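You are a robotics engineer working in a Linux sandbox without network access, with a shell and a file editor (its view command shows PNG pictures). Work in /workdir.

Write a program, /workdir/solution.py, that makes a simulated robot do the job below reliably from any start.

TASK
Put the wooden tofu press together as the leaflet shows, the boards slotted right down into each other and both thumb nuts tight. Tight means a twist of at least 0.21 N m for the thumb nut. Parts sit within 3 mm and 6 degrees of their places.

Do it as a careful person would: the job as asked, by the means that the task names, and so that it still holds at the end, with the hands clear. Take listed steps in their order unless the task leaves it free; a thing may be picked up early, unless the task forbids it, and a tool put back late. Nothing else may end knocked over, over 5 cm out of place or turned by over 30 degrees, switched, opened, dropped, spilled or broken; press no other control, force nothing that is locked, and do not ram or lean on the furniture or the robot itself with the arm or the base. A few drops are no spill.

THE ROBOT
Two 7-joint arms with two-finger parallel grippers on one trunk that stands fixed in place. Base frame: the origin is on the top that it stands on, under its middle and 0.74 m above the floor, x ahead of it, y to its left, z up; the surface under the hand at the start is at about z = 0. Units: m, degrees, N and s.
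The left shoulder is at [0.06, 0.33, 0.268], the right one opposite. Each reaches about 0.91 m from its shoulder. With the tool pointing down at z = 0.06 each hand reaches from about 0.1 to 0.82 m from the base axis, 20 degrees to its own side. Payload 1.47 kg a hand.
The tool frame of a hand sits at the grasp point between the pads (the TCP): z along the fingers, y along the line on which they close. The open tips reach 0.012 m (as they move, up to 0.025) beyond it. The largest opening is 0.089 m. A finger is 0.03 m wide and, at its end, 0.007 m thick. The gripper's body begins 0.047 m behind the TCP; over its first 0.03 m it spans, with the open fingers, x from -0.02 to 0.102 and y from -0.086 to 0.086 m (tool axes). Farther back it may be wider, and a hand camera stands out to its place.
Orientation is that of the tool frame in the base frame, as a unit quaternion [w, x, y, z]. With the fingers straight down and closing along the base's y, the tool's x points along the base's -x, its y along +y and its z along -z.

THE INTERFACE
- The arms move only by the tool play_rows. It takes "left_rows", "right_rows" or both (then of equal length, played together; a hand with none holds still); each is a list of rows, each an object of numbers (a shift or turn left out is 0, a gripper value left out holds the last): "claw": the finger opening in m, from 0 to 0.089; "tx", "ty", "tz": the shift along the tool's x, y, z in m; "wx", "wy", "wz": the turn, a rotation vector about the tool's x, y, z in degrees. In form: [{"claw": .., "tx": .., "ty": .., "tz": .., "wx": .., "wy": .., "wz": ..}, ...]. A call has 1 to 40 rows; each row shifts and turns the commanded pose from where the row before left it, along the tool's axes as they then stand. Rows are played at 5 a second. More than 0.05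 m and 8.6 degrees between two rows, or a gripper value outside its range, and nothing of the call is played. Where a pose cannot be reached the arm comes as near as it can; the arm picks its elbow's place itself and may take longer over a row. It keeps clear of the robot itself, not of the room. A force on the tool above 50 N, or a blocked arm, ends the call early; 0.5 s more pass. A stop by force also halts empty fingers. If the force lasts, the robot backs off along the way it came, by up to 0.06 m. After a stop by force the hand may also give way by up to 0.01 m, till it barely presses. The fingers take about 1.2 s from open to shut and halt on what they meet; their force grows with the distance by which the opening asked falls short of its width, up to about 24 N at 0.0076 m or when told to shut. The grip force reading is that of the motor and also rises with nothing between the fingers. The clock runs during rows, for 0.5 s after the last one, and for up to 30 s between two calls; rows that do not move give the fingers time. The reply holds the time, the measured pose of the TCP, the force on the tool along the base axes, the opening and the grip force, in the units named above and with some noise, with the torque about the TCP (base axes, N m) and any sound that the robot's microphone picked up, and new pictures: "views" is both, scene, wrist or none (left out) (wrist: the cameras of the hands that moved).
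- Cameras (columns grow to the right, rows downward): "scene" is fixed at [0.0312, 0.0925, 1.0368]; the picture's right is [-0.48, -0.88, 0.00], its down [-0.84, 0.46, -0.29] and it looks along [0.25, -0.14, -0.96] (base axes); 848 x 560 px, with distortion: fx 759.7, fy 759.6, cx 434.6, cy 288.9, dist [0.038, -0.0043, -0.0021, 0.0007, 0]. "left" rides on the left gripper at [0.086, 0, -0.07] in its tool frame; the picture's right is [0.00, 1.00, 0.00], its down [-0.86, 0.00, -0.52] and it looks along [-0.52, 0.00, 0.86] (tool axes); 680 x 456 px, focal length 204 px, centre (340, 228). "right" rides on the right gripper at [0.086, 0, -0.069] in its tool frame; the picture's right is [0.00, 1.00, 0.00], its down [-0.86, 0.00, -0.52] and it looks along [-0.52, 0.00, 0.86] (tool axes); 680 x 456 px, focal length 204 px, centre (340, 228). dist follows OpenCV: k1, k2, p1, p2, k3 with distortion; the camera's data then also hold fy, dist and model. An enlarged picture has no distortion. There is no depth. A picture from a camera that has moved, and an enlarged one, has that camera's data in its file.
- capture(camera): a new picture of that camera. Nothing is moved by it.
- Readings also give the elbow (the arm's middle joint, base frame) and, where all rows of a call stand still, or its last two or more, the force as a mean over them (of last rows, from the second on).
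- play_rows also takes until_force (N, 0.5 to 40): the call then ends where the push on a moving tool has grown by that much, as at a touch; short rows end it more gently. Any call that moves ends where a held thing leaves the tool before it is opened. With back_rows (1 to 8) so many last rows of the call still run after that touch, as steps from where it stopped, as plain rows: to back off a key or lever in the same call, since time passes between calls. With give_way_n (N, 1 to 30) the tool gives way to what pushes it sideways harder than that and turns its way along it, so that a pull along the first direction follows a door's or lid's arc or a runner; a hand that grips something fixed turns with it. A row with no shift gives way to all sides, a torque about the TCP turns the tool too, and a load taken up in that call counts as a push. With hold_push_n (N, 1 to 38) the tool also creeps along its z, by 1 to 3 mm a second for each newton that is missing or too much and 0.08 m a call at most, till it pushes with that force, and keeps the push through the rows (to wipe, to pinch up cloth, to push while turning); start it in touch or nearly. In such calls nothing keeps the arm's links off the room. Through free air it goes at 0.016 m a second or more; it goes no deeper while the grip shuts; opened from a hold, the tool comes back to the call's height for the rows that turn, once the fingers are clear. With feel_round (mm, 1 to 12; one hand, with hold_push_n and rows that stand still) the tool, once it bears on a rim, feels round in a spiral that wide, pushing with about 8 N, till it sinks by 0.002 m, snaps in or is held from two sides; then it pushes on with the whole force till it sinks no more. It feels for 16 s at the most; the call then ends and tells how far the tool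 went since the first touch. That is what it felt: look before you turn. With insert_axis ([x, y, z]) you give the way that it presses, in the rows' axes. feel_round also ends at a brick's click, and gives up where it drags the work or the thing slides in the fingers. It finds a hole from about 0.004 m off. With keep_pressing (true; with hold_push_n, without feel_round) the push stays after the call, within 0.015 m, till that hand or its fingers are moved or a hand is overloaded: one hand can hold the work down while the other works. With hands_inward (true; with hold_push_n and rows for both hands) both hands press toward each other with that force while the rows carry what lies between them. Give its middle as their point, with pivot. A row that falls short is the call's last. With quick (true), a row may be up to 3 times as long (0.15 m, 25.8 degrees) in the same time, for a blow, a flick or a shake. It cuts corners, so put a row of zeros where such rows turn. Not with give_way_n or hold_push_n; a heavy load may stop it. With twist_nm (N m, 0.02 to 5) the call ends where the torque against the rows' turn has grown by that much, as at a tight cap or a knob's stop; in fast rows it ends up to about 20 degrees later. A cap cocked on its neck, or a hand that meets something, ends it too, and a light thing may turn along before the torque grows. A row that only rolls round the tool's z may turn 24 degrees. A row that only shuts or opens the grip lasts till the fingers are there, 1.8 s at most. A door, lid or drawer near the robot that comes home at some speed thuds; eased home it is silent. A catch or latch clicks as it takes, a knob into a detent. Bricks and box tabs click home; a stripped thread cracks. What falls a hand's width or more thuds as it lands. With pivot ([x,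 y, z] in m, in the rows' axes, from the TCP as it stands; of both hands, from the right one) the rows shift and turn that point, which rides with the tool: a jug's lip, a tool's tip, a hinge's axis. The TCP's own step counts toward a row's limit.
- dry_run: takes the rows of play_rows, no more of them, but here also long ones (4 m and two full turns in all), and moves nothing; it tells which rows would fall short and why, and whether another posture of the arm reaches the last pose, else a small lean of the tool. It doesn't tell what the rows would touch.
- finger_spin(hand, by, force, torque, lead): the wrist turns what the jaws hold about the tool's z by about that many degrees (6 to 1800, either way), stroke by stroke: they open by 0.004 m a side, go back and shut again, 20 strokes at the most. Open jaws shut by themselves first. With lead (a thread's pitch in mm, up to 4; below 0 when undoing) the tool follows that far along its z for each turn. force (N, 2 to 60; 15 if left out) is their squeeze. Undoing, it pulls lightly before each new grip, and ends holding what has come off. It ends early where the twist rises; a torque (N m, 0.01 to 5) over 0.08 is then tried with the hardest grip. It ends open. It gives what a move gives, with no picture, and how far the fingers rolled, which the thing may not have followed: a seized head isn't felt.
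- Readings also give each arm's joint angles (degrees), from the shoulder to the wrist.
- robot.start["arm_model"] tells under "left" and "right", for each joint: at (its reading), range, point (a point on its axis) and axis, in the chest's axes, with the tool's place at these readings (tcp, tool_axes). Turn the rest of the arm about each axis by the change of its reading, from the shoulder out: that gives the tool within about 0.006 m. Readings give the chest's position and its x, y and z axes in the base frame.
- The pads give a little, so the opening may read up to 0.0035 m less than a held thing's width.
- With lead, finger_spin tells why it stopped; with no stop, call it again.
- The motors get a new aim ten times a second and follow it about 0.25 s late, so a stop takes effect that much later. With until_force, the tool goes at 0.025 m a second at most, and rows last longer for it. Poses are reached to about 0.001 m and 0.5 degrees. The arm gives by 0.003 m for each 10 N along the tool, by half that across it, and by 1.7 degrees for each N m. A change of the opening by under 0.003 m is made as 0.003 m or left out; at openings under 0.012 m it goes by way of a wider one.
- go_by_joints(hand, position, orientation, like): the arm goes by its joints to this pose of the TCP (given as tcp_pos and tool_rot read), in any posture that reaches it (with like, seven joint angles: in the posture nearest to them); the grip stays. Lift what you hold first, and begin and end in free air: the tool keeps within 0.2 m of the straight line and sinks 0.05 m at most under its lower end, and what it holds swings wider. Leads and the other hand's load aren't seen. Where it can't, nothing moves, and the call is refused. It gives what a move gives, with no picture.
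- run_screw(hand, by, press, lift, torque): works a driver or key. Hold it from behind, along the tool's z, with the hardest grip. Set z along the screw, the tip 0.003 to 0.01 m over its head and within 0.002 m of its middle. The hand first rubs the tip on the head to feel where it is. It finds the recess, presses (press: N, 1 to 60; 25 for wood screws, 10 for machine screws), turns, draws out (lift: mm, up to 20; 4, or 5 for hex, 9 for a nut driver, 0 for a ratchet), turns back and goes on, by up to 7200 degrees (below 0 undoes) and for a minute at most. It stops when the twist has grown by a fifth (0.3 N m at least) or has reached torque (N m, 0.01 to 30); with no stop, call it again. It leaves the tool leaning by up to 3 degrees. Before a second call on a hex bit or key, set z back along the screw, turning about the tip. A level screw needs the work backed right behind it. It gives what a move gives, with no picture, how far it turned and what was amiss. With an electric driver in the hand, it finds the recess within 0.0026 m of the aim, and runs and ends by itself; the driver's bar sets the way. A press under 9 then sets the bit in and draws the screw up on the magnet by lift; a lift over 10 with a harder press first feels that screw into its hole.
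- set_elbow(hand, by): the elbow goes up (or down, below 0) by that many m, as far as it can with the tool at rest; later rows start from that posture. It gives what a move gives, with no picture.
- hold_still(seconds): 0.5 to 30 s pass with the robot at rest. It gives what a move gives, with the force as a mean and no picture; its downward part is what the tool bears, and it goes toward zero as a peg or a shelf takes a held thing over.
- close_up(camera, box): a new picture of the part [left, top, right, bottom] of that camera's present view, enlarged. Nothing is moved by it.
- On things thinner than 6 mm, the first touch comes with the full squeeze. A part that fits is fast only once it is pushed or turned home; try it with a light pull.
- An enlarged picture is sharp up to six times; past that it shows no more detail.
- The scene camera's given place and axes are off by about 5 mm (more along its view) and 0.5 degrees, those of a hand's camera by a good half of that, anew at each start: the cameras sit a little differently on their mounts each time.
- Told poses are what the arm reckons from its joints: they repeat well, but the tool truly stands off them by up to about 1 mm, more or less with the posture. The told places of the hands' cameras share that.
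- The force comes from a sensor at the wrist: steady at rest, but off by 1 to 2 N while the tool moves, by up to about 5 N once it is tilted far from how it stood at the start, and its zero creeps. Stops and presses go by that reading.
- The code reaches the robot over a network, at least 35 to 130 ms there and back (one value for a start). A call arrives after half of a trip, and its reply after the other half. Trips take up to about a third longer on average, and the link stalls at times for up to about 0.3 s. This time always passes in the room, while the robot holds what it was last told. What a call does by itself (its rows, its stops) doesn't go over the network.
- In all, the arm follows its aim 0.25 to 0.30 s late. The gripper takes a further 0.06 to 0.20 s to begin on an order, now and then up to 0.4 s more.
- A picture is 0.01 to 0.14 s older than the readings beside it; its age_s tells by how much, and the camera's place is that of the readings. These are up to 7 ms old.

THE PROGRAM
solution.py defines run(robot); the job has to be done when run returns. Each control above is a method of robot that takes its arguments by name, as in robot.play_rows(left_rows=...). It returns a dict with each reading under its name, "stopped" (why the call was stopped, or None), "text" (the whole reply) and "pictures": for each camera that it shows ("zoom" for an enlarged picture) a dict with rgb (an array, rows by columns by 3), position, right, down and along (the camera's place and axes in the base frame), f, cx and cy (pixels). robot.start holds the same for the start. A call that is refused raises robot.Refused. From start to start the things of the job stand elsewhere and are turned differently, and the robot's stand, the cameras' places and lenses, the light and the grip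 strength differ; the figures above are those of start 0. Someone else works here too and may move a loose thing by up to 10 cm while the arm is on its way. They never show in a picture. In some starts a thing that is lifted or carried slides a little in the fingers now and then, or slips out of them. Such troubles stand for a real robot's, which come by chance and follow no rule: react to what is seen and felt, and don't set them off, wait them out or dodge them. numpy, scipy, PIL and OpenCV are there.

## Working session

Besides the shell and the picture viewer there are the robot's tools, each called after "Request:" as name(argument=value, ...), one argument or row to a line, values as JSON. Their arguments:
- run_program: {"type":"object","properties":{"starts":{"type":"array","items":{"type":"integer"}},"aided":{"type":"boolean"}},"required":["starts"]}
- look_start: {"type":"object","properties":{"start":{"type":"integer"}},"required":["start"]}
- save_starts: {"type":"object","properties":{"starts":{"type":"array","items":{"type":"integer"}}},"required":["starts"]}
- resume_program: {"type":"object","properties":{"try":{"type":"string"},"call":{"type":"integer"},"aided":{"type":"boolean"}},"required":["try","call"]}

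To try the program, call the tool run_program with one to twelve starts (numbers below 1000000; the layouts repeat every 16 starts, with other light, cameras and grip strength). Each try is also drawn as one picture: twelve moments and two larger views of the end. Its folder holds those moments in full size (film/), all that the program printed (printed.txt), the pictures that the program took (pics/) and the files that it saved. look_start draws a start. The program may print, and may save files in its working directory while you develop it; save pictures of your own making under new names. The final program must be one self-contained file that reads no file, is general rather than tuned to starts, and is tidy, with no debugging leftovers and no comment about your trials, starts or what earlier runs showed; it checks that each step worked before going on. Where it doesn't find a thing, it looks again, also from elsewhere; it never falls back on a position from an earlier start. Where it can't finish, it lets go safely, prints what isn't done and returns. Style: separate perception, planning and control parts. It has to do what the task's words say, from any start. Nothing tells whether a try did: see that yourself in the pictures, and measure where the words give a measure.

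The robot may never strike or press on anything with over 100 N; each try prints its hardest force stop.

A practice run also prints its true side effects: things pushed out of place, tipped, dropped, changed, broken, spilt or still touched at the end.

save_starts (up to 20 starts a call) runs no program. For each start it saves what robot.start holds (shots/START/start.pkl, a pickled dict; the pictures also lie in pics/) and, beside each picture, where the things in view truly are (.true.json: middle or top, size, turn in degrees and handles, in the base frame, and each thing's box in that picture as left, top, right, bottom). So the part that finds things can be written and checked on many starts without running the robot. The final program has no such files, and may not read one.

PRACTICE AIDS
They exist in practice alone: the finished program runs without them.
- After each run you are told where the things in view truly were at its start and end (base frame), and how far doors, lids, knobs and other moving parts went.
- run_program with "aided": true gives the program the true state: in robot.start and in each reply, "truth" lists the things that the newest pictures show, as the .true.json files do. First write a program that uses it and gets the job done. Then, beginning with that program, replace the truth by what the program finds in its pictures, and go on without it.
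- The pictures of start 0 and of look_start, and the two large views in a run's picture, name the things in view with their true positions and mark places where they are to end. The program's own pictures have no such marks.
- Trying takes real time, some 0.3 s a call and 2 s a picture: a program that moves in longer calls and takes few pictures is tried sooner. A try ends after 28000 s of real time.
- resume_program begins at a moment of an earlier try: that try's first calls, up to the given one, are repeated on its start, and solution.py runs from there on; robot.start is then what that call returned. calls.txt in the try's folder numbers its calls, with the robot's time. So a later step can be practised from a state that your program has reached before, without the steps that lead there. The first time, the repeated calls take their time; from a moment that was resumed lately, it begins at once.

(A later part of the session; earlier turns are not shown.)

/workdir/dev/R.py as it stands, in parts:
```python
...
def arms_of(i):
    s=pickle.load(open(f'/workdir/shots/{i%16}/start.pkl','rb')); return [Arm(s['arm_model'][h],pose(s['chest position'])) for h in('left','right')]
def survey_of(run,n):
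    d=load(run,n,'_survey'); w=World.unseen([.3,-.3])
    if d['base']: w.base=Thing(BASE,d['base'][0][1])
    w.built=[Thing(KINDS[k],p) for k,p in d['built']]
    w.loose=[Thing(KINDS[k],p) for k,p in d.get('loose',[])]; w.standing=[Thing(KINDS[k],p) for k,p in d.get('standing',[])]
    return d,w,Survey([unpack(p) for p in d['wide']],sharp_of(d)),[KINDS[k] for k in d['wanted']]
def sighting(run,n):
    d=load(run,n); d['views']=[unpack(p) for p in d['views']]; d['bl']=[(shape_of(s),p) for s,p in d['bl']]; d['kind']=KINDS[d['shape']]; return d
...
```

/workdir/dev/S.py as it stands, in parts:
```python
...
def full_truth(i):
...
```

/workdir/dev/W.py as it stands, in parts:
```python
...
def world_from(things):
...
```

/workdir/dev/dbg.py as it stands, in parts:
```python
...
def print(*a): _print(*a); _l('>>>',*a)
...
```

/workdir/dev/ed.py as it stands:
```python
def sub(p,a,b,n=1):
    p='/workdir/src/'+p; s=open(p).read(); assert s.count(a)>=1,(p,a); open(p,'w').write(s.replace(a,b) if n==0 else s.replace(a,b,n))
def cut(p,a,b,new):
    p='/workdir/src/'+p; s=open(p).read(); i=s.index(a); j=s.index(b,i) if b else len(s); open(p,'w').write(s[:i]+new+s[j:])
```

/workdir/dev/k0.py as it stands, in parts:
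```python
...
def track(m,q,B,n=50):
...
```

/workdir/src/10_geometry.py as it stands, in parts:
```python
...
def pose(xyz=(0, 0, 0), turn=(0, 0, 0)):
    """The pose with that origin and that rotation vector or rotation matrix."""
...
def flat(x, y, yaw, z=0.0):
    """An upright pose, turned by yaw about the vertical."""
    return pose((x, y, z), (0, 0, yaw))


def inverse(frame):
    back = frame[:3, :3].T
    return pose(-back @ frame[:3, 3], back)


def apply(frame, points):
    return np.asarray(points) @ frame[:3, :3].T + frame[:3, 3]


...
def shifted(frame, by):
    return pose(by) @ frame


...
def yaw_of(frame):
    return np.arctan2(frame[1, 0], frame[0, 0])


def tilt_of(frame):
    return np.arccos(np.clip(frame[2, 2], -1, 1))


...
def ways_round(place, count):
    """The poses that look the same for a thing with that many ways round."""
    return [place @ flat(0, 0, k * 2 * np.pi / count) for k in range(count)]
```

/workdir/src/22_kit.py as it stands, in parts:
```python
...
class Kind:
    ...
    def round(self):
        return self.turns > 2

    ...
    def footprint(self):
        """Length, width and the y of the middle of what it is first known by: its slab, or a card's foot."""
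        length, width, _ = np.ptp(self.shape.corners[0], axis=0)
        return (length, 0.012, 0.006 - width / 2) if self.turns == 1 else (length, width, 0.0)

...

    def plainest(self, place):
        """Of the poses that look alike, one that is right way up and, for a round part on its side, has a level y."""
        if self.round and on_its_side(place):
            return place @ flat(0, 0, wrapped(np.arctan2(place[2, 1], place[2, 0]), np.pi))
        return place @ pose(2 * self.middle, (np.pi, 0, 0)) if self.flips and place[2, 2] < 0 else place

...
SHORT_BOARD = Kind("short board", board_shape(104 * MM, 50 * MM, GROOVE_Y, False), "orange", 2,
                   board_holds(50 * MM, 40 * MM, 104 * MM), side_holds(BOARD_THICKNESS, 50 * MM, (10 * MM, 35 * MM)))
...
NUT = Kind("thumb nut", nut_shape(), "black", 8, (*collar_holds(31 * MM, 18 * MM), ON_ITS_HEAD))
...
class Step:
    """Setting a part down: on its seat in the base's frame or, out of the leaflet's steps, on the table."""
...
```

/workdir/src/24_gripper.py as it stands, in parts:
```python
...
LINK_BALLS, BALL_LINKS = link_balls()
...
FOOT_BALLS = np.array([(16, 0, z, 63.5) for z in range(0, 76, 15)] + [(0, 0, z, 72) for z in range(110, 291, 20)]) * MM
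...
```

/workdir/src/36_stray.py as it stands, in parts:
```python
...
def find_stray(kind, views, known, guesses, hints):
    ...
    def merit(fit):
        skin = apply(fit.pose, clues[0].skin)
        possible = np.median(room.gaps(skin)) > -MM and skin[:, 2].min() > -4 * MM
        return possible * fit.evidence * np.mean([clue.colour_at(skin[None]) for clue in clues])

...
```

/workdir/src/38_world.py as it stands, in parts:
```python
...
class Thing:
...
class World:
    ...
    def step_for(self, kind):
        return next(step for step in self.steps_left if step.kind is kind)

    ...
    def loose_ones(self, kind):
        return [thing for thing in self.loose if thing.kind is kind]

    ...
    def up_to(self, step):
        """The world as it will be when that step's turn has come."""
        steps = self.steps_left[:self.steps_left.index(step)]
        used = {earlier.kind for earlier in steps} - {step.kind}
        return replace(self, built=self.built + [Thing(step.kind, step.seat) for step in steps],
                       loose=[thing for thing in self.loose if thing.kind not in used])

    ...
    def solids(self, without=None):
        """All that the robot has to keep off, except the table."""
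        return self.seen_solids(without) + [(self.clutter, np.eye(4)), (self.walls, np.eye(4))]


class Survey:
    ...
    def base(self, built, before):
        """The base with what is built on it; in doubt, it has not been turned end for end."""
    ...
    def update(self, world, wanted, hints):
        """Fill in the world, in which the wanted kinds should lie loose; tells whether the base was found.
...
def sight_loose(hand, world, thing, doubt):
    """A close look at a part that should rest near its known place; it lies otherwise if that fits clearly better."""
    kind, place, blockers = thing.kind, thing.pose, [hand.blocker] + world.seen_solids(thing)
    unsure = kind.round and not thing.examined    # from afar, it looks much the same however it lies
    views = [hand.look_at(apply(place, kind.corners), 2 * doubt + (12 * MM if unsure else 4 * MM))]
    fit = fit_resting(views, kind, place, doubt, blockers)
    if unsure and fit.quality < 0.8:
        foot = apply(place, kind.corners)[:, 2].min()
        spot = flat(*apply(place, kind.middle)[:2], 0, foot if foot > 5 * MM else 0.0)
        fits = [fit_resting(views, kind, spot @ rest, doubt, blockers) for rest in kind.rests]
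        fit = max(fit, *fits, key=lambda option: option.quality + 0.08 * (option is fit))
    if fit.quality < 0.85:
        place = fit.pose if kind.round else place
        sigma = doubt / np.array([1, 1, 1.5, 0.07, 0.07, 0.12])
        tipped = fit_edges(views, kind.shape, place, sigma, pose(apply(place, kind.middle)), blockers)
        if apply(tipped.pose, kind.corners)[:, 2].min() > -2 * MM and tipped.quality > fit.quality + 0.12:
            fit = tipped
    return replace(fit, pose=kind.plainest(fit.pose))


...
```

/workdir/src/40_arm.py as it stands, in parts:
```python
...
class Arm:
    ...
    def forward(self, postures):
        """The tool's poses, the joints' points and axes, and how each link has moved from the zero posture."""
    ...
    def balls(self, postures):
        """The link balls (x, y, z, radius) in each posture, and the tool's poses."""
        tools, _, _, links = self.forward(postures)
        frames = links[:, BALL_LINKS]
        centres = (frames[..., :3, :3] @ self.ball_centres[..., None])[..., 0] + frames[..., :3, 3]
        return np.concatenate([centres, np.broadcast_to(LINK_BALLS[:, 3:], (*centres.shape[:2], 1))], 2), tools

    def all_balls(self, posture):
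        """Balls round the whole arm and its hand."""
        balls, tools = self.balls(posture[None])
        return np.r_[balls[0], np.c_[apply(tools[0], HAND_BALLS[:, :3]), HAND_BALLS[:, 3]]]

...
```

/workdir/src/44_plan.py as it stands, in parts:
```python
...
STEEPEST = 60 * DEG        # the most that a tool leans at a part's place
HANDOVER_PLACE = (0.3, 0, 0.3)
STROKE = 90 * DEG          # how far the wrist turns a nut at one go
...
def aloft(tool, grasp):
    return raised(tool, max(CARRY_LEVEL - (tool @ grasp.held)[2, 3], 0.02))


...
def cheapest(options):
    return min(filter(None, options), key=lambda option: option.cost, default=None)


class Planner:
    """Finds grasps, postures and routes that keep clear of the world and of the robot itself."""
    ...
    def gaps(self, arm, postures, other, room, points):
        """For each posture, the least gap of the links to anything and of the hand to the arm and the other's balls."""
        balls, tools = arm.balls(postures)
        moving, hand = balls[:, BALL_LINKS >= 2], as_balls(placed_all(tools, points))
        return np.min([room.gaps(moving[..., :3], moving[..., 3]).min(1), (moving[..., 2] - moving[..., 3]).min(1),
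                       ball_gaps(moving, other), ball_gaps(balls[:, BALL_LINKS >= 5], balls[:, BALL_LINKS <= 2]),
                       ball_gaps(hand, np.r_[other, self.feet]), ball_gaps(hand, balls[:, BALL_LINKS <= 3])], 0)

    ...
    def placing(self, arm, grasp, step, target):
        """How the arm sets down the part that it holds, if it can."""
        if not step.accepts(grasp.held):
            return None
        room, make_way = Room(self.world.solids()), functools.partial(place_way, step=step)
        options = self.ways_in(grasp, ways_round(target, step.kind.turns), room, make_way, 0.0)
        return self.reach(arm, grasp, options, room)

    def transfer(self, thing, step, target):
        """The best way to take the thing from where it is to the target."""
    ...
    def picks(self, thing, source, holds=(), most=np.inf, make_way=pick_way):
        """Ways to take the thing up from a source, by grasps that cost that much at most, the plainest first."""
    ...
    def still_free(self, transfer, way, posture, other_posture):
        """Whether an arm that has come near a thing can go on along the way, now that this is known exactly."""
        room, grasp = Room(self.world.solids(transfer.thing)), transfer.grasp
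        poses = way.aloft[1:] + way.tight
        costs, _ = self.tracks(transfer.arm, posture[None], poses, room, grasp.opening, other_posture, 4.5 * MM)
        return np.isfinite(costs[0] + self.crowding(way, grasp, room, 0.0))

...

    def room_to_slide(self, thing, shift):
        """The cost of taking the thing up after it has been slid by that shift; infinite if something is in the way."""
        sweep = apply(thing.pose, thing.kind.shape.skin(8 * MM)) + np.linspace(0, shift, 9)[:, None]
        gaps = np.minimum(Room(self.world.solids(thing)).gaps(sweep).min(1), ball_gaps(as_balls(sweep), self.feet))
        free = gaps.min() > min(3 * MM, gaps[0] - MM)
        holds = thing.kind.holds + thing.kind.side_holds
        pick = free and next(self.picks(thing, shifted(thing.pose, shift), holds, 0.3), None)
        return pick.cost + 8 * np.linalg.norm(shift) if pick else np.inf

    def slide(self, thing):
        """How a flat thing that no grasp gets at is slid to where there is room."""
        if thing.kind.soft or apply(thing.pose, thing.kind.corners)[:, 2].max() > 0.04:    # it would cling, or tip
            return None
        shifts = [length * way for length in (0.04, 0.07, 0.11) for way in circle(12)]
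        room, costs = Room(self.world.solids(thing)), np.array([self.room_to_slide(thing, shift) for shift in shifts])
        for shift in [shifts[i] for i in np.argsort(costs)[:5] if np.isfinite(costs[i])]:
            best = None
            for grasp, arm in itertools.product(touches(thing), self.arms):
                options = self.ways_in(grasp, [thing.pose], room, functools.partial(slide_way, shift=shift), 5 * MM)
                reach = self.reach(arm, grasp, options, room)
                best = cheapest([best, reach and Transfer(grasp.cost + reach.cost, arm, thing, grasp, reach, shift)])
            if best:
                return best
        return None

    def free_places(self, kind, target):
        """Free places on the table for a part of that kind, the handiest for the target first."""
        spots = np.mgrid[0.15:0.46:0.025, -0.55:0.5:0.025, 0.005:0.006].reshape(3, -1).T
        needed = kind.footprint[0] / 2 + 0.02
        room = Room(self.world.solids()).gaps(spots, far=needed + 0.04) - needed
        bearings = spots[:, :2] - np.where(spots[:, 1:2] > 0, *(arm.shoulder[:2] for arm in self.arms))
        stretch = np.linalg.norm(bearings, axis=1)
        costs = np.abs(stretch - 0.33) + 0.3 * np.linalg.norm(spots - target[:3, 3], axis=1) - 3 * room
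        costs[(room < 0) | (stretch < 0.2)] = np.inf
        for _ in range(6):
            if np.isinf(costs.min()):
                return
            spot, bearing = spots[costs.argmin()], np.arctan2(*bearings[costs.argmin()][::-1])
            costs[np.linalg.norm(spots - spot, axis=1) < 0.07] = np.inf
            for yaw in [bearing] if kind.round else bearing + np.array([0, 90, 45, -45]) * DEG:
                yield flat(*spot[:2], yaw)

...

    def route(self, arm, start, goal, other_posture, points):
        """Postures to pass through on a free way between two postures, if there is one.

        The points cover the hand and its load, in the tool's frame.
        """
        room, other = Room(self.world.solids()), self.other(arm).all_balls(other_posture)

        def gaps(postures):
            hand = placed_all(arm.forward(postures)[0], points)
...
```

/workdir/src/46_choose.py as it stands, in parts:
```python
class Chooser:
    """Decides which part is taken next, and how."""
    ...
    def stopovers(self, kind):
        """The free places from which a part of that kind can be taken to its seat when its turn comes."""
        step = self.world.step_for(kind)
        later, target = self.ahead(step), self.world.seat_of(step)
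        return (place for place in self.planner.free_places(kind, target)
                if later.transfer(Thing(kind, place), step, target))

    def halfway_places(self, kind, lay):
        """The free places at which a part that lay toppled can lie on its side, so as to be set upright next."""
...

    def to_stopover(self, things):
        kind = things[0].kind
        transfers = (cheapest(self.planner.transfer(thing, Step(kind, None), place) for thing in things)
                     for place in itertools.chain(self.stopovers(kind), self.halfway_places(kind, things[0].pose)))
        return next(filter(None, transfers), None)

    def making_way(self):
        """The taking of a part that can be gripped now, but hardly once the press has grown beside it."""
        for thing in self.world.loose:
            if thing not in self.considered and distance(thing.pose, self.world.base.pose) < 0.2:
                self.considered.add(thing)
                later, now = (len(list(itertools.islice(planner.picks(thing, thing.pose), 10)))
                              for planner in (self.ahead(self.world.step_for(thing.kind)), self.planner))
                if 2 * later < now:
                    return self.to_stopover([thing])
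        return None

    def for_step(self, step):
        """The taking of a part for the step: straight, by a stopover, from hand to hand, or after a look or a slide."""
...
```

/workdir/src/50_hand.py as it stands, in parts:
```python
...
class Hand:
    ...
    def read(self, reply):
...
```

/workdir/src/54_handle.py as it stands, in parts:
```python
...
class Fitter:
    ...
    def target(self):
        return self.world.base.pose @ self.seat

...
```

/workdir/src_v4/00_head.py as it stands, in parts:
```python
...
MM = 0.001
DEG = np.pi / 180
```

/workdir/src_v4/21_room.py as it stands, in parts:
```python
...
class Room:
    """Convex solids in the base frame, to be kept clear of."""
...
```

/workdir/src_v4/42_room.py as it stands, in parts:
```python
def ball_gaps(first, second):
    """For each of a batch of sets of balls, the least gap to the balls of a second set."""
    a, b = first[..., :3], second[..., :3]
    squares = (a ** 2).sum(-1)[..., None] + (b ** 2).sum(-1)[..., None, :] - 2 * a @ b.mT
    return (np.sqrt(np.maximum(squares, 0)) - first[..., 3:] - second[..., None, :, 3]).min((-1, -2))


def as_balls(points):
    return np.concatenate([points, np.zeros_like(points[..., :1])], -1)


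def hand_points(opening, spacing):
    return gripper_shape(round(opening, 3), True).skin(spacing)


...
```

```bash
cd /workdir; cat > dev/t6.py <<'E'
exec(open('/workdir/dev/R.py').read())
import re
arms=arms_of(11); P=Planner(arms,None)
n=0
for f in sorted(glob.glob('runs/0[34]*/log.txt')):
    run=f.split('/')[1]; st=int(run.split('start')[1])
    if not os.path.exists(f'runs/{run}/track.txt'): continue
    tr=[l.split() for l in open(f'runs/{run}/track.txt')]
    for l in open(f):
        if 'SHORT' in l and 'would meet' in l:
            c=int(l.split()[0]); h=l.split()[3]; arms=arms_of(st); arm=arms[h=='right']; oth=arms[h!='right']
            q=np.array([t for t in tr if int(t[0])<=c and t[1]==h][-1][2:9],float); qo=np.array([t for t in tr if int(t[0])<=c and t[1]!=h][-1][2:9],float)
            b=arm.all_balls(q); o=oth.all_balls(qo); D=np.linalg.norm(b[:,None,:3]-o[:,:3],axis=2)-b[:,3:]-o[:,3]; i,j=np.unravel_index(D.argmin(),D.shape)
            L=np.r_[BALL_LINKS,[7]*4]
            feet=np.vstack([FOOT_BALLS+(*a.shoulder[:2],0,0) for a in arms]); pts=apply(arm.forward(q[None])[0][0],hand_points(.045,.01))
            print(run,c,h,re.search('would meet[^;]*',l).group(0),'gap %.0f'%(D.min()/MM),'links',L[i],L[j],b[i].round(3),o[j].round(3),'feet: hand %.0f links %.0f'%(ball_gaps(as_balls(pts),feet)/MM,ball_gaps(b[(L>=3)&(L<7)],feet)/MM))
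E
OMP_NUM_THREADS=1 python3 dev/t6.py
```

```text
041_start78 114 left would meet the robot's body gap 12 links 7 0 [ 0.067 -0.209  0.087  0.06 ] [ 0.06  -0.33   0.093  0.05 ] feet: hand 4 links 0
042_start74 436 left would meet the robot's body gap 465 links 2 2 [0.042 0.26  0.268 0.054] [-0.009 -0.311  0.268  0.054] feet: hand -3 links 20
042_start74 437 left would meet the robot's body gap 467 links 2 2 [0.035 0.262 0.268 0.054] [-0.009 -0.311  0.268  0.054] feet: hand -3 links 20
042_start74 462 left would meet the robot's body gap 465 links 2 2 [0.043 0.26  0.268 0.054] [-0.009 -0.311  0.268  0.054] feet: hand -2 links 20
042_start74 463 left would meet the robot's body gap 467 links 2 2 [0.036 0.262 0.268 0.054] [-0.009 -0.311  0.268  0.054] feet: hand -3 links 20
042_start74 492 left would meet the robot's body gap 467 links 2 2 [0.042 0.26  0.268 0.054] [-0.01  -0.312  0.268  0.054] feet: hand -2 links 20
042_start74 493 left would meet the robot's body gap 469 links 2 2 [0.035 0.262 0.268 0.054] [-0.01  -0.312  0.268  0.054] feet: hand -3 links 20
042_start74 521 left would meet the robot's body gap 464 links 2 2 [0.043 0.26  0.268 0.054] [-0.009 -0.31   0.268  0.054] feet: hand -3 links 20
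042_start74 522 left would meet the robot's body gap 466 links 2 2 [0.035 0.262 0.268 0.054] [-0.009 -0.31   0.268  0.054] feet: hand -3 links 20
042_start74 548 left would meet the robot's body gap 464 links 2 2 [0.043 0.26  0.268 0.054] [-0.009 -0.31   0.268  0.054] feet: hand -3 links 20
042_start74 549 left would meet the robot's body gap 465 links 2 2 [0.036 0.262 0.268 0.054] [-0.009 -0.31   0.268  0.054] feet: hand -3 links 20
042_start74 578 left would meet the robot's body gap 466 links 2 2 [0.042 0.26  0.268 0.054] [-0.01  -0.312  0.268  0.054] feet: hand -2 links 20
042_start74 579 left would meet the robot's body gap 468 links 2 2 [0.035 0.262 0.268 0.054] [-0.01  -0.312  0.268  0.054] feet: hand -3 links 20
042_start74 606 left would meet the robot's body gap 473 links 2 2 [0.042 0.26  0.268 0.054] [-0.011 -0.319  0.268  0.054] feet: hand -2 links 20
042_start74 607 left would meet the robot's body gap 475 links 2 2 [0.036 0.262 0.268 0.054] [-0.011 -0.319  0.268  0.054] feet: hand -3 links 20
042_start90 330 left would meet the robot's body gap 470 links 2 2 [0.042 0.26  0.268 0.054] [-0.011 -0.316  0.268  0.054] feet: hand -3 links 20
042_start90 331 left would meet the robot's body gap 472 links 2 2 [0.035 0.262 0.268 0.054] [-0.011 -0.316  0.268  0.054] feet: hand -3 links 20
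042_start90 351 left would meet the robot's body gap 470 links 2 2 [0.045 0.259 0.268 0.054] [-0.011 -0.316  0.268  0.054] feet: hand -3 links 18
042_start90 352 left would meet the robot's body gap 471 links 2 2 [0.04  0.261 0.268 0.054] [-0.011 -0.316  0.268  0.054] feet: hand -3 links 20
042_start90 380 left would meet the robot's body gap 469 links 2 2 [0.045 0.26  0.268 0.054] [-0.011 -0.315  0.268  0.054] feet: hand -2 links 18
042_start90 381 left would meet the robot's body gap 470 links 2 2 [0.04  0.261 0.268 0.054] [-0.011 -0.315  0.268  0.054] feet: hand -3 links 20
042_start90 409 left would meet the robot's body gap 472 links 2 2 [0.044 0.26  0.268 0.054] [-0.011 -0.318  0.268  0.054] feet: hand -2 links 18
042_start90 410 left would meet the robot's body gap 473 links 2 2 [0.04  0.261 0.268 0.054] [-0.011 -0.318  0.268  0.054] feet: hand -3 links 19
042_start90 436 left would meet the robot's body gap 472 links 2 2 [0.045 0.259 0.268 0.054] [-0.011 -0.318  0.268  0.054] feet: hand -2 links 18
042_start90 437 left would meet the robot's body gap 473 links 2 2 [0.04  0.261 0.268 0.054] [-0.011 -0.318  0.268  0.054] feet: hand -3 links 20
042_start90 465 left would meet the robot's body gap 460 links 2 2 [0.044 0.26  0.268 0.054] [-0.008 -0.306  0.268  0.054] feet: hand -3 links 18
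042_start90 466 left would meet the robot's body gap 461 links 2 2 [0.039 0.261 0.268 0.054] [-0.008 -0.306  0.268  0.054] feet: hand -3 links 20
042_start90 495 left would meet the robot's body gap 468 links 2 2 [0.045 0.259 0.268 0.054] [-0.01  -0.314  0.268  0.054] feet: hand -3 links 18
042_start90 496 left would meet the robot's body gap 469 links 2 2 [0.04  0.261 0.268 0.054] [-0.01  -0.314  0.268  0.054] feet: hand -4 links 20
043_start11 113 right would meet the other arm gap 22 links 6 1 [0.143 0.251 0.3   0.043] [0.06  0.33  0.268 0.054] feet: hand 69 links -0
043_start11 140 right would meet the other arm gap 22 links 6 1 [0.15  0.255 0.288 0.043] [0.06  0.33  0.268 0.054] feet: hand 57 links 2
043_start11 162 right would meet the other arm gap 22 links 6 1 [0.144 0.251 0.298 0.043] [0.06  0.33  0.268 0.054] feet: hand 69 links 0
043_start11 187 right would meet the other arm gap 22 links 6 1 [0.146 0.255 0.301 0.043] [0.06  0.33  0.268 0.054] feet: hand 59 links -0
043_start11 304 right would meet the other arm gap 20 links 6 1 [0.142 0.253 0.302 0.043] [0.06  0.33  0.268 0.054] feet: hand 68 links -2
043_start3 136 left would meet the other arm gap 5 links 7 1 [ 0.175 -0.263  0.282  0.075] [ 0.06  -0.33   0.268  0.054] feet: hand 4 links 3
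```

```bash
cd /workdir; cp -r src src_v5; cat dev/ed.py; cat > /tmp/e.py <<'E'
exec(open('/workdir/dev/ed.py').read())
sub('38_world.py',"spot = flat(*apply(place, kind.middle)[:2], 0, foot","spot = flat(*apply(place, kind.middle)[:2], yaw_of(place), foot")
sub('44_plan.py',"""        poses = way.aloft[1:] + way.tight
        costs, _""","""        poses = [transfer.arm.forward(posture[None])[0][0], *way.tight]
        costs, _""")
sub('36_stray.py',"""        possible = np.median(room.gaps(skin)) > -MM and skin[:, 2].min() > -4 * MM""",
"""        core = 0.7 * skin + 0.3 * apply(fit.pose, kind.middle)
        possible = np.median(room.gaps(core)) > -MM and skin[:, 2].min() > -4 * MM""")
sub('44_plan.py',"""        balls, tools = arm.balls(postures)
        moving, hand =""","""        balls, tools = arm.balls(postures)
        other = other + (0, 0, 0, ARMS_APART)
        moving, hand =""")
sub('44_plan.py',"""HANDOVER_PLACE =""","""ARMS_APART = 18 * MM       # the robot keeps its arms this far from each other
HANDOVER_PLACE =""")
cut('44_plan.py',"    def room_to_slide","        shifts = [length",'''    def room_to_slide(self, thing, shift):
        """The cost of taking the thing up after it has been slid by that shift; infinite if something is in the way."""
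        sweep = apply(thing.pose, thing.kind.shape.skin(8 * MM)) + np.linspace(0, shift, 9)[:, None]
        gaps = np.minimum(Room(self.world.solids(thing)).gaps(sweep).min(1), ball_gaps(as_balls(sweep), self.feet))
        if gaps.min() < min(3 * MM, gaps[0] - MM):
            return np.inf
        holds, cost = thing.kind.holds_for(thing.pose), 8 * np.linalg.norm(shift)
        if not holds:
            return cost
        pick = next(self.picks(thing, shifted(thing.pose, shift), holds, holds[0].cost + 0.3), None)
        return cost + pick.cost if pick else np.inf

    def slide(self, thing):
        """How a thing that no grasp gets at is slid to where there is room, or into a pose that has a hold."""
        would_tip = apply(thing.pose, thing.kind.corners)[:, 2].max() > 0.04
        if thing.kind.soft or (would_tip and thing.kind.holds_for(thing.pose)):
            return None
''')
sub('22_kit.py','''    def plainest(self, place):''','''    def holds_for(self, place):
        """The holds that are meant for a part that rests in that pose."""
        return tuple(hold for hold in self.holds + self.side_holds if (place @ inverse(hold.rest))[2, 2] > 0.8)

    def plainest(self, place):''')
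cut('44_plan.py',"    def free_places","    def route",'''    def free_places(self, kind, target, rests=None):
        """Free places on the table for a part, upright or in one of the given rests, the handiest for a target first."""
        rests = rests or [flat(0, 0, yaw * DEG) for yaw in ((0,) if kind.round else (0, 90, 45, -45))]
        spots = np.mgrid[0.15:0.46:0.025, -0.55:0.5:0.025, 0.005:0.006].reshape(3, -1).T
        room, needed, skin = Room(self.world.solids()), kind.footprint[0] / 2 + 0.02, kind.shape.skin(8 * MM)
        spare = room.gaps(spots, far=needed + 0.04) - needed
        bearings = spots[:, :2] - np.where(spots[:, 1:2] > 0, *(arm.shoulder[:2] for arm in self.arms))
        stretch = np.linalg.norm(bearings, axis=1)
        costs = np.abs(stretch - 0.33) + 0.3 * np.linalg.norm(spots - target[:3, 3], axis=1) - 3 * spare + (spare < 0)
        costs[(spare < -kind.footprint[0] / 2) | (stretch < 0.2)] = np.inf
        chosen = []
        for i in np.argsort(costs)[:np.isfinite(costs).sum()]:
            if len(chosen) < 6 and all(np.linalg.norm(spots[i] - spot) > 0.07 for spot in chosen):
                places = [flat(*spots[i, :2], np.arctan2(*bearings[i, ::-1])) @ rest for rest in rests]
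                places = [place for place in places if room.gaps(apply(place, skin)).min() > 0.015]
                chosen += [spots[i]] * bool(places)
                yield from places

    def lying_places(self, kind, lay):
        """The free places near a pose, with the part tilted as in that pose."""
        rest = shifted(lay, -np.r_[apply(lay, kind.middle)[:2], apply(lay, kind.corners)[:, 2].min()])
        return self.free_places(kind, lay, [way @ rest for way in ways_round(pose(), 8)])

''')
cut('46_choose.py',"    def to_stopover","    def making_way",'''    def to_stopover(self, things):
        """The taking of one of the things to a stopover or, if it is toppled, to where it is easier to set upright."""
        kind = things[0].kind
        lays = [thing.pose for thing in things if tilt_of(thing.pose) > 45 * DEG]
        places = itertools.chain(self.stopovers(kind), *(self.halfway_places(kind, lay) for lay in lays),
                                 *(self.planner.lying_places(kind, lay) for lay in lays))
        transfers = (cheapest(self.planner.transfer(thing, Step(kind, None), place) for thing in things)
                     for place in places)
        return next(filter(None, transfers), None)

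''')
E
python3 /tmp/e.py; cat dev/t4.py; grep -vE "SURVEY|see#" runs/043_start6/log.txt | cut -c1-200 | grep -E "TRUE|READY|DROP|>>>|==" | head -70
```

```text
def sub(p,a,b,n=1):
    p='/workdir/src/'+p; s=open(p).read(); assert s.count(a)>=1,(p,a); open(p,'w').write(s.replace(a,b) if n==0 else s.replace(a,b,n))
def cut(p,a,b,new):
    p='/workdir/src/'+p; s=open(p).read(); i=s.index(a); j=s.index(b,i) if b else len(s); open(p,'w').write(s[:i]+new+s[j:])
exec(open('/workdir/dev/R.py').read())
print([round(max(np.linalg.norm(np.subtract(t['centre'],b['centre'])[:2]) for t in T if t['name'] in KINDS and t['name']!='leaflet'),2) for T in map(full_truth,[i for i in range(16) if i!=11]) for b in T if b['name']=='tofu press base'])
def show(p): return p and '%s c%.1f/%.1f g%s'%('L' if p.arm.side>0 else 'R',p.cost,p.pick.cost,np.r_[inverse(p.grasp.held)[:3,3]/MM,np.arccos(-p.grasp.held[2,2])/DEG].round())
for kind,rest in ((NUT,NUT.rests[-1]),(NUT,NUT.rests[3]),(NUT,NUT.rests[9]),(BUFFER,BUFFER.rests[2]),(BUFFER,BUFFER.rests[7]),(PLUNGER,pose((0,0,.030),(110.5*DEG,0,0))),(PLUNGER,pose((0,0,.049),(0,111.7*DEG,0)))):
    w=world_from(full_truth(3)); w=w.up_to(w.step_for(kind)); t=w.loose_ones(kind)[0]; w.loose=[o for o in w.loose if o.kind is not kind]+[t]
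    P=Planner(arms_of(3),w); C=Chooser(P); t.pose=next(P.free_places(kind,w.base.pose))@rest; st=w.step_for(kind); print(kind.name,t.pose[:3,3],apply(t.pose,kind.corners)[:,2].min())
    for _ in range(4):
        t0=time.time(); tr=C.for_step(st); print('  tilt %.0f'%(tilt_of(t.pose)/DEG),show(tr),'%.0fs'%(time.time()-t0),end=' ')
        if not tr: break
        w.loose.remove(t)
        if P.placing(tr.arm,tr.grasp,st,w.seat_of(st)): print('placed'); break
        pl=next(filter(None,(P.placing(tr.arm,tr.grasp,Step(kind,None),p) for p in itertools.chain(C.stopovers(kind),C.halfway_places(kind,t.pose)))),None)
        print('->',pl and (pl.part[:3,3],round(pl.cost,1),'way %.1f lean %.0f'%((wy:=table_way(pl.part,tr.grasp)).cost,np.arccos(-wy.tight[0][2,2])/DEG)),'%.0fs'%(time.time()-t0))
        if not pl: break
        t.pose=pl.part; w.loose.append(t)
    print()
  25   16.3    TRUE [([232.0, 137.0, 6.0], 0, 103.0)]
  39   16.3    TRUE [([374.0, -386.0, 35.0], 0, 152.0), ([354.0, -423.0, 35.0], 0, 152.0)]
  39   16.3 == TAKE short board right cost 1.6 [ 375.16 -386.69    9.95] tilt 0 grasp [-55.5   0. ]
  52   77.9 #### READY 1 short board
  56   88.6 DROPPED at [ 298.49 -514.52   69.19]
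  56   88.6 >>> Setback: the short board is not between the fingers.
  75   97.2    TRUE [([289.0, -482.0, 4.0], 90, 137.0), ([354.0, -423.0, 35.0], 0, 152.0)]
  75   97.2 == TAKE short board right cost 0.1 [ 272.72 -501.48    4.68] tilt 90 grasp [10.64 -3.93]
  89  152.0 == HAND OVER right
 107  185.1 #### READY 2 short board
 110  194.8 DROPPED at [317.76  16.47 149.36]
 110  194.8 >>> Setback: the short board is not between the fingers.
 130  204.1    TRUE [([264.0, 51.0, 4.0], 90, -176.0), ([354.0, -423.0, 35.0], 0, 152.0)]
 131  237.0 == SLIDE short board right [262.56  73.73   2.98] [-70.   0.   0.] cost 0.7
 142  271.3 == TAKE short board left cost 0.0 [192.72  73.97   4.18] tilt 90 grasp [  10.   -127.28]
 155  294.5 == HAND OVER left
 172  322.7 #### READY 3 short board
 178  338.1 DROPPED at [ 293.73 -519.88   60.18]
 178  338.1 >>> Setback: the short board is not between the fingers.
 199  351.2    TRUE [([285.0, -516.0, 25.0], 0, -40.0), ([354.0, -423.0, 35.0], 0, 152.0)]
 200  383.6 == TAKE short board right cost 0.5 [ 288.7  -515.5     0.28] tilt 2 grasp [-55.5   0. ]
 215  407.2 #### READY 4 short board
 219  416.9 DROPPED at [ 279.69 -512.95   75.86]
 219  416.9 >>> Setback: the short board is not between the fingers.
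 238  425.3    TRUE [([276.0, -495.0, 25.0], 0, -47.0), ([354.0, -423.0, 35.0], 0, 152.0)]
 238  425.3 == TAKE short board right cost 0.6 [ 277.88 -497.67   -0.44] tilt 0 grasp [-55.5   0. ]
 252  480.2 #### READY 5 short board
 259  493.9 DROPPED at [ 270.23 -480.83  111.36]
 259  493.9 >>> Setback: the short board is not between the fingers.
 279  503.6    TRUE [([297.0, -499.0, 52.0], 90, -57.0), ([354.0, -423.0, 35.0], 0, 152.0)]
 279  503.6 >>> Setback: the short board is out of reach.
 297  540.5    TRUE [([297.0, -499.0, 52.0], 90, -57.0), ([354.0, -423.0, 35.0], 0, 152.0)]
 297  540.5 >>> Setback: the short board is out of reach.
 313  574.3    TRUE [([297.0, -499.0, 52.0], 90, -57.0), ([354.0, -423.0, 35.0], 0, 152.0)]
 313  574.3 >>> Setback: the short board is out of reach.
 329  607.7    TRUE [([297.0, -499.0, 52.0], 90, -57.0), ([354.0, -423.0, 35.0], 0, 152.0)]
 329  607.7 >>> Setback: the short board is out of reach.
 347  643.8    TRUE [([297.0, -499.0, 52.0], 90, -57.0), ([354.0, -423.0, 35.0], 0, 152.0)]
 347  643.8 >>> Setback: the short board is out of reach.
 363  678.0    TRUE [([297.0, -499.0, 52.0], 90, -57.0), ([354.0, -423.0, 35.0], 0, 152.0)]
 363  678.0 >>> Setback: the short board is out of reach.
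 379  711.5    TRUE [([297.0, -499.0, 52.0], 90, -57.0), ([354.0, -423.0, 35.0], 0, 152.0)]
 379  711.5 >>> Setback: the short board is out of reach.
 397  747.9    TRUE [([297.0, -499.0, 52.0], 90, -57.0), ([354.0, -423.0, 35.0], 0, 152.0)]
 397  747.9 >>> Setback: the short board is out of reach.
 413  781.8    TRUE [([297.0, -499.0, 52.0], 90, -57.0), ([354.0, -423.0, 35.0], 0, 152.0)]
 413  781.8 >>> Setback: the short board is out of reach.
 429  815.3    TRUE [([297.0, -499.0, 52.0], 90, -57.0), ([354.0, -423.0, 35.0], 0, 152.0)]
 429  815.3 >>> Setback: the short board is out of reach.
 447  852.3    TRUE [([297.0, -499.0, 52.0], 90, -57.0), ([354.0, -423.0, 35.0], 0, 152.0)]
 447  852.3 >>> Setback: the short board is out of reach.
 463  886.2    TRUE [([297.0, -499.0, 52.0], 90, -57.0), ([354.0, -423.0, 35.0], 0, 152.0)]
 463  886.2 >>> Setback: the short board is out of reach.
 479  919.7    TRUE [([297.0, -499.0, 52.0], 90, -57.0), ([354.0, -423.0, 35.0], 0, 152.0)]
 479  919.7 >>> Setback: the short board is out of reach.
 497  955.3    TRUE [([297.0, -499.0, 52.0], 90, -57.0), ([354.0, -423.0, 35.0], 0, 152.0)]
 497  955.3 >>> Setback: the short board is out of reach.
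 513  989.4    TRUE [([297.0, -499.0, 52.0], 90, -57.0), ([354.0, -423.0, 35.0], 0, 152.0)]
 513  989.4 >>> Setback: the short board is out of reach.
```

```bash
cd /workdir; for s in 0 2; do echo; grep -vE "SURVEY|see#" runs/043_start$s/log.txt | cut -c1-170 | grep -E "TRUE|READY|>>>|==|SHORT|HEARD" | head -60; done
```

```text
  24   13.9    TRUE [([169.0, 215.0, 6.0], 0, -87.0)]
  38   13.9    TRUE [([342.0, 241.0, 8.0], 0, 53.0), ([212.0, 302.0, 8.0], 0, 35.0)]
  38   13.9 == TAKE buffer left cost 0.1 [340.02 242.36   0.  ] tilt 0 grasp [0. 0.]
  51   71.2 #### READY 1 buffer
  54   77.5   HEARD thud
  55   79.7 >>> Setback: the buffer is not between the fingers.
  72   84.9    TRUE [([236.0, 148.0, 8.0], 0, -140.0), ([212.0, 302.0, 8.0], 0, 35.0)]
  72   84.9 == TAKE buffer right cost 0.6 [234.57 149.17  -0.  ] tilt 0 grasp [0. 0.]
  85  129.0 #### READY 2 buffer
  89  139.2   HEARD thud
  90  141.3 >>> Setback: the buffer is not between the fingers.
 109  150.3    TRUE [([237.0, 300.0, 8.0], 0, -74.0), ([212.0, 302.0, 8.0], 0, 35.0)]
 110  170.8 == TAKE buffer right cost 0.6 [235.42 301.18  -0.  ] tilt 0 grasp [0. 0.]
 123  193.8 #### READY 3 buffer
 128  204.8   HEARD thud
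 129  207.0 >>> Setback: the buffer is not between the fingers.
 148  215.7    TRUE [([235.0, 182.0, 8.0], 180, -176.0), ([212.0, 302.0, 8.0], 0, 35.0)]
 149  244.8 == TAKE buffer right cost 0.2 [232.86 182.71  -0.  ] tilt 0 grasp [0. 0.]
 162  268.1 #### READY 4 buffer
 167  279.2   HEARD thud
 168  281.4 >>> Setback: the buffer is not between the fingers.
 185  287.3    TRUE [([422.0, 409.0, 8.0], 0, 17.0), ([212.0, 302.0, 8.0], 0, 35.0)]
 185  287.3 == TAKE buffer right cost 0.5 [210.81 303.03  -0.  ] tilt 0 grasp [0. 0.]
 198  333.6 #### READY 5 buffer
 204  349.1 >>> Setback: the buffer is not between the fingers.
 223  359.8    TRUE [([422.0, 409.0, 8.0], 0, 17.0), ([303.0, 128.0, 8.0], 0, 145.0)]
 224  389.1 == TAKE buffer left cost 5.0 [301.05 128.86  -0.  ] tilt 0 grasp [-10.   0.]
 237  411.1 #### READY 6 buffer
 237  411.1 == SET DOWN buffer [150.  25.   0.] tilt 0

  25   15.4    TRUE [([203.0, 185.0, 6.0], 0, 130.0)]
  39   15.4    TRUE [([346.0, 179.0, 29.0], 0, 13.0)]
  39   15.4 == TAKE plunger left cost 0.1 [345.81 179.52  -0.04] tilt 0 grasp [0. 0.]
  52   76.8 #### READY 1 plunger
  56   86.9 >>> Setback: the plunger is not between the fingers.
  73   92.4    TRUE [([357.0, 203.0, 29.0], 0, -19.0)]
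  73   92.4 == TAKE plunger left cost 0.1 [357.57 203.78  -0.02] tilt 0 grasp [0. 0.]
  86  142.5 #### READY 2 plunger
  89  148.0   HEARD thud
  90  150.2 >>> Setback: the plunger is not between the fingers.
 108  156.2    TRUE [([342.0, 231.0, 29.0], 0, -16.0)]
 109  185.5 == TAKE plunger left cost 0.1 [341.59 231.89  -0.09] tilt 0 grasp [0. 0.]
 122  207.8 #### READY 3 plunger
 128  223.0 >>> Setback: the plunger is not between the fingers.
 149  235.4    TRUE [([366.0, 223.0, 29.0], 0, 159.0)]
 150  266.4 == TAKE plunger left cost 0.1 [366.18 221.83  -0.1 ] tilt 0 grasp [0. 0.]
 163  287.4 #### READY 4 plunger
 168  297.6   HEARD thud
 169  299.7 >>> Setback: the plunger is not between the fingers.
 187  306.3    TRUE [([322.0, 250.0, 29.0], 0, -14.0)]
 187  306.3 == TAKE plunger left cost 0.2 [322.17 250.46  -0.07] tilt 0 grasp [0. 0.]
 200  356.6 #### READY 5 plunger
 205  367.2   HEARD thud
 206  369.3 >>> Setback: the plunger is not between the fingers.
 226  378.6    TRUE [([340.0, 238.0, 29.0], 0, 167.0)]
 227  408.3 == TAKE plunger right cost 0.3 [339.38 237.89  -0.09] tilt 0 grasp [0. 0.]
 240  430.3 #### READY 6 plunger
 240  430.3 == SET DOWN plunger [350. 225.   0.] tilt 0
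```

```bash
cd /workdir; cat > dev/t7.py <<'E'
exec(open('/workdir/dev/R.py').read())
def show(p): return p and '%s c%.1f/%.1f g%s shift %s'%('L' if p.arm.side>0 else 'R',p.cost,p.pick.cost,np.r_[inverse(p.grasp.held)[:3,3]/MM,np.arccos(-p.grasp.held[2,2])/DEG].round(),p.shift)
def case(run,n,kind,near,fix=None):
    d,w,S,wanted=survey_of(run,n); S.update(w,wanted,d['hints']); P=Planner(arms_of(int(run.split('start')[1])),w); C=Chooser(P)
    print(run,n,[((t.pose[:3,3]/MM).round(),round(tilt_of(t.pose)/DEG)) for t in w.loose_ones(kind)])
    t=min(w.loose_ones(kind),key=lambda t:np.linalg.norm(t.pose[:2,3]/MM-near)); w.loose_ones=lambda k:[t]
    if fix: t.pose=sighting(run,fix)['pose']; t.examined=True
    t0=time.time(); print('  ',show(C.for_step(w.step_for(kind))),'%.0fs'%(time.time()-t0))
n=max(int(f[-14:-11]) for f in glob.glob('runs/043_start6/d/*_survey.pkl'))
case('043_start6',n,SHORT_BOARD,(297,-499))
case('043_start11',64,NUT,(262,-345),65)
case('043_start3',12,NUT,(148,27))
case('043_start3',60,NUT,(186,70))
case('043_start3',73,NUT,(192,46),74)
E
(OMP_NUM_THREADS=1 python3 dev/t7.py > /tmp/t7.txt 2>&1 &); OMP_NUM_THREADS=1 timeout 560 python3 dev/t4.py; cat /tmp/t7.txt
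```

```text
[np.float64(0.37), np.float64(0.37), np.float64(0.38), np.float64(0.35), np.float64(0.38), np.float64(0.36), np.float64(0.34), np.float64(0.4), np.float64(0.47), np.float64(0.35), np.float64(0.37), np.float64(0.41), np.float64(0.32), np.float64(0.36), np.float64(0.4)]
thumb nut [ 0.15  -0.025  0.018] 0.0009999999999999974
  tilt 180 L c2.1/0.1 g[  0.   0.  -9. 180.] 115s -> None 174s

thumb nut [ 0.144 -0.018  0.015] 0.0010497496387155362
  tilt 90 L c4.8/0.0 g[-17.   0.  11.  80.] 2s -> (array([0.375, 0.225, 0.   ]), np.float64(1.5), 'way 1.4 lean 58') 4s
  tilt 0 L c0.0/0.0 g[ 0.  0. 28.  0.] 2s placed

thumb nut [ 0.156 -0.032  0.015] 0.0010497496387155362
  tilt 90 L c6.2/1.5 g[-17.   0.  11.  80.] 2s -> (array([0.375, 0.225, 0.   ]), np.float64(1.5), 'way 1.4 lean 58') 4s
  tilt 0 L c0.0/0.0 g[ 0.  0. 28.  0.] 1s placed

buffer [0.383 0.227 0.011] 0.0003748159108202479
  tilt 90 L c5.3/0.4 g[-21.   0.  14.  60.] 4s -> (array([0.375, 0.225, 0.   ]), np.float64(1.2), 'way 1.2 lean 38') 5s
  tilt 0 L c0.0/0.0 g[ 0.  0. 28.  0.] 1s placed

buffer [0.367 0.228 0.011] 0.0003748159108202479
  tilt 90 L c5.1/0.0 g[-19.   0.  10.  80.] 3s -> (array([0.375, 0.225, 0.   ]), np.float64(1.5), 'way 1.4 lean 58') 5s
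  tilt 0 L c0.0/0.0 g[ 0.  0. 28.  0.] 2s placed

plunger [ 0.15 -0.05  0.03] -0.0003352562897739053
  tilt 110 R c5.1/0.5 g[-0. 19. 38. 80.] 0s -> (array([0.4 , 0.31, 0.03]), np.float64(0.3), 'way 0.0 lean 31') 13s
  tilt 110 R c6.2/0.7 g[-0. 12. 44. 55.] 1s -> (array([0.375, 0.3  , 0.   ]), np.float64(1.1), 'way 0.7 lean 35') 2s
  tilt 0 L c0.0/0.0 g[ 0.  0. 66.  0.] 0s placed

plunger [ 0.15  -0.05   0.049] -2.3491662084727805e-05
  tilt 112 R c8.4/2.3 g[21.  0. 43. 70.] 2s -> (array([0.375, 0.3  , 0.   ]), np.float64(1.7), 'way 0.7 lean 48') 3s
  tilt 0 L c0.0/0.0 g[ 0.  0. 66.  0.] 0s placed
```

```bash
cd /workdir; cat /tmp/t7.txt; cat > dev/t8.py <<'E'
exec(open('/workdir/dev/R.py').read())
kind=NUT; L=int(sys.argv[1])
w=world_from(full_truth(L)); w=w.up_to(w.step_for(kind)); t=w.loose_ones(kind)[0]; w.loose=[]
P=Planner(arms_of(L),w); C=Chooser(P); lay=next(P.free_places(kind,w.base.pose))@NUT.rests[-1]; print(lay[:3,3]); t.pose=lay
side=next(filter(on_its_side,kind.rests))
for place in P.lying_places(kind,side):
    t0=time.time(); upright = flat(*apply(place, kind.middle)[:2], yaw_of(place))
    b=P.transfer(Thing(kind, place), Step(kind, None), upright); t1=time.time(); a=b and P.transfer(t,Step(kind,None),place)
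    print(upright[:2,3],'axis %.0f'%np.degrees(np.arctan2(place[1,2],place[0,2])),'up',b and round(b.cost,1),'%.0fs'%(t1-t0),'down',a and round(a.cost,1),'%.0fs'%(time.time()-t1),flush=True)
E
OMP_NUM_THREADS=1 timeout 560 python3 dev/t8.py 3; cat /tmp/t7.txt
```

```text
[ 0.15  -0.025  0.018]
[ 0.15  -0.025] axis -106 up 8.7 2s down None 1s
[ 0.15  -0.025] axis -61 up 6.6 1s down None 1s
[ 0.15  -0.025] axis -16 up 9.0 1s down None 1s
[ 0.15  -0.025] axis 29 up 8.4 1s down None 1s
[ 0.15  -0.025] axis 74 up 7.1 2s down None 1s
[ 0.15  -0.025] axis 119 up None 1s down None 0s
[ 0.15  -0.025] axis 164 up None 0s down None 0s
[ 0.15  -0.025] axis -151 up None 1s down None 0s
[0.15 0.05] axis 108 up 6.0 2s down None 1s
[0.15 0.05] axis 153 up None 1s down None 0s
[0.15 0.05] axis -162 up None 0s down None 0s
[0.15 0.05] axis -117 up None 1s down None 0s
[0.15 0.05] axis -72 up 6.9 2s down None 1s
[0.15 0.05] axis -27 up None 1s down None 0s
[0.15 0.05] axis 18 up None 0s down None 0s
[0.15 0.05] axis 63 up 9.6 1s down None 1s
[0.375 0.225] axis 162 up 5.2 3s down None 1s
[0.375 0.225] axis -153 up 4.8 1s down None 1s
[0.375 0.225] axis -108 up 2.3 1s down None 1s
[0.375 0.225] axis -63 up 1.6 1s down None 1s
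[0.375 0.225] axis -18 up 2.5 0s down None 1s
[0.375 0.225] axis 27 up 2.1 1s down None 1s
[0.375 0.225] axis 72 up 1.7 1s down None 1s
[0.375 0.225] axis 117 up 1.9 1s down None 1s
[ 0.15 -0.1 ] axis -111 up 5.0 2s down None 1s
[ 0.15 -0.1 ] axis -66 up 1.9 1s down None 1s
[ 0.15 -0.1 ] axis -21 up 2.0 1s down None 1s
[ 0.15 -0.1 ] axis 24 up 6.2 1s down None 1s
[ 0.15 -0.1 ] axis 69 up 5.1 2s down None 1s
[ 0.15 -0.1 ] axis 114 up 5.4 1s down None 1s
[ 0.15 -0.1 ] axis 159 up 5.1 1s down None 1s
[ 0.15 -0.1 ] axis -156 up 2.4 1s down None 1s
[0.375 0.3  ] axis 175 up 5.4 3s down None 1s
[0.375 0.3  ] axis -140 up 2.1 1s down None 1s
[0.375 0.3  ] axis -95 up 1.7 1s down None 1s
[0.375 0.3  ] axis -50 up 1.6 1s down None 1s
[0.375 0.3  ] axis -5 up 4.9 2s down None 1s
[0.375 0.3  ] axis 40 up 1.7 1s down None 1s
[0.375 0.3  ] axis 85 up 5.0 1s down None 1s
[0.375 0.3  ] axis 130 up 2.9 1s down None 1s
[ 0.375 -0.425] axis 163 up 5.6 1s down None 1s
[ 0.375 -0.425] axis -152 up 5.3 0s down None 1s
[ 0.375 -0.425] axis -107 up None 0s down None 0s
[ 0.375 -0.425] axis -62 up None 0s down None 0s
[ 0.375 -0.425] axis -17 up 5.2 0s down None 1s
[ 0.375 -0.425] axis 28 up 1.6 0s down None 1s
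[ 0.375 -0.425] axis 73 up 1.6 1s down None 1s
[ 0.375 -0.425] axis 118 up 1.9 0s down None 1s
```

```bash
cd /workdir; cat /tmp/t7.txt; cat > dev/t9.py <<'E'
exec(open('/workdir/dev/R.py').read())
kind=NUT; L=3
w=world_from(full_truth(L)); w=w.up_to(w.step_for(kind)); t=w.loose_ones(kind)[0]; w.loose=[]
P=Planner(arms_of(L),w); C=Chooser(P); lay=next(P.free_places(kind,w.base.pose))@NUT.rests[-1]; t.pose=lay
side=next(filter(on_its_side,kind.rests)); places=list(P.lying_places(kind,side))
for p in P.picks(t,t.pose):
    g=p.grasp; print('L' if p.arm.side>0 else 'R','%.1f'%p.cost,(inverse(g.held)[:3,3]/MM).round(),np.degrees(np.arctan2(g.held[0,2],g.held[2,2])).round(),[i for i,pl in enumerate(places) if P.placing(p.arm,g,Step(kind,None),pl)],flush=True)
E
OMP_NUM_THREADS=1 timeout 560 python3 dev/t9.py; cat /tmp/t7.txt
```

```text
043_start6 50 [(array([ 355., -424.,   10.]), 0), (array([ 280., -485.,   53.]), 90)]
   R c0.1/0.1 g[76. -0. 25. 90.] shift [-0.02   0.035  0.   ] 16s
043_start11 64 [(array([ 260., -346.,   16.]), 179), (array([ 302., -297.,   18.]), 86)]
   R c3.3/1.1 g[  2.   0. -11. 170.] shift None 95s
043_start3 12 [(array([ 170., -232.,   -0.]), 0), (array([149.,  33.,   4.]), 34)]
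   R c0.8/0.2 g[-5.  0. 32. 30.] shift None 4s
043_start3 60 [(array([150.,  31.,   4.]), 31), (array([186.,  70.,  18.]), 179)]
   L c3.5/1.3 g[  0.   0.  -9. 180.] shift None 80s
043_start3 73 [(array([184.,  50.,  15.]), 90), (array([186.,  73.,  17.]), 179)]
   L c0.0/0.0 g[39.  0.  8. 90.] shift [-0.035 -0.02   0.   ] 14s
L 2.1 [ 0.  0. -9.] 0.0 []
R 2.0 [ 0.  0. -9.] 0.0 []
L 2.2 [ -2.   0. -11.] 10.0 []
R 2.4 [ -2.   0. -11.] 10.0 []
L 2.2 [  2.   0. -11.] -10.0 []
R 2.3 [  2.   0. -11.] -10.0 []
L 2.6 [ -3.   0. -12.] 20.0 []
R 2.7 [ -3.   0. -12.] 20.0 []
L 2.6 [  3.   0. -12.] -20.0 []
R 2.5 [  3.   0. -12.] -20.0 []
L 3.3 [ -5.   0. -13.] 30.0 []
R 3.0 [ -5.   0. -13.] 30.0 []
L 3.4 [  5.   0. -13.] -30.0 []
R 3.4 [  5.   0. -13.] -30.0 []
L 4.8 [ 10.   0. -12.] -40.0 []
R 4.9 [ 10.   0. -12.] -40.0 []
L 4.1 [  0.   0. -11.] 0.0 []
R 4.0 [  0.   0. -11.] 0.0 []
L 4.2 [ -2.   0. -13.] 10.0 []
R 4.4 [ -2.   0. -13.] 10.0 []
L 4.2 [  2.   0. -13.] -10.0 []
R 4.3 [  2.   0. -13.] -10.0 []
L 4.6 [ -3.   0. -15.] 20.0 []
R 4.7 [ -3.   0. -15.] 20.0 []
L 4.5 [  3.   0. -15.] -20.0 []
R 4.5 [  3.   0. -15.] -20.0 []
L 5.3 [ -5.   0. -15.] 30.0 []
R 5.0 [ -5.   0. -15.] 30.0 []
L 5.4 [  5.   0. -15.] -30.0 []
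R 5.4 [  5.   0. -15.] -30.0 []
L 6.8 [ 10.   0. -15.] -40.0 []
R 6.9 [ 10.   0. -15.] -40.0 []
043_start6 50 [(array([ 355., -424.,   10.]), 0), (array([ 280., -485.,   53.]), 90)]
   R c0.1/0.1 g[76. -0. 25. 90.] shift [-0.02   0.035  0.   ] 16s
043_start11 64 [(array([ 260., -346.,   16.]), 179), (array([ 302., -297.,   18.]), 86)]
   R c3.3/1.1 g[  2.   0. -11. 170.] shift None 95s
043_start3 12 [(array([ 170., -232.,   -0.]), 0), (array([149.,  33.,   4.]), 34)]
   R c0.8/0.2 g[-5.  0. 32. 30.] shift None 4s
043_start3 60 [(array([150.,  31.,   4.]), 31), (array([186.,  70.,  18.]), 179)]
   L c3.5/1.3 g[  0.   0.  -9. 180.] shift None 80s
043_start3 73 [(array([184.,  50.,  15.]), 90), (array([186.,  73.,  17.]), 179)]
   L c0.0/0.0 g[39.  0.  8. 90.] shift [-0.035 -0.02   0.   ] 14s
```

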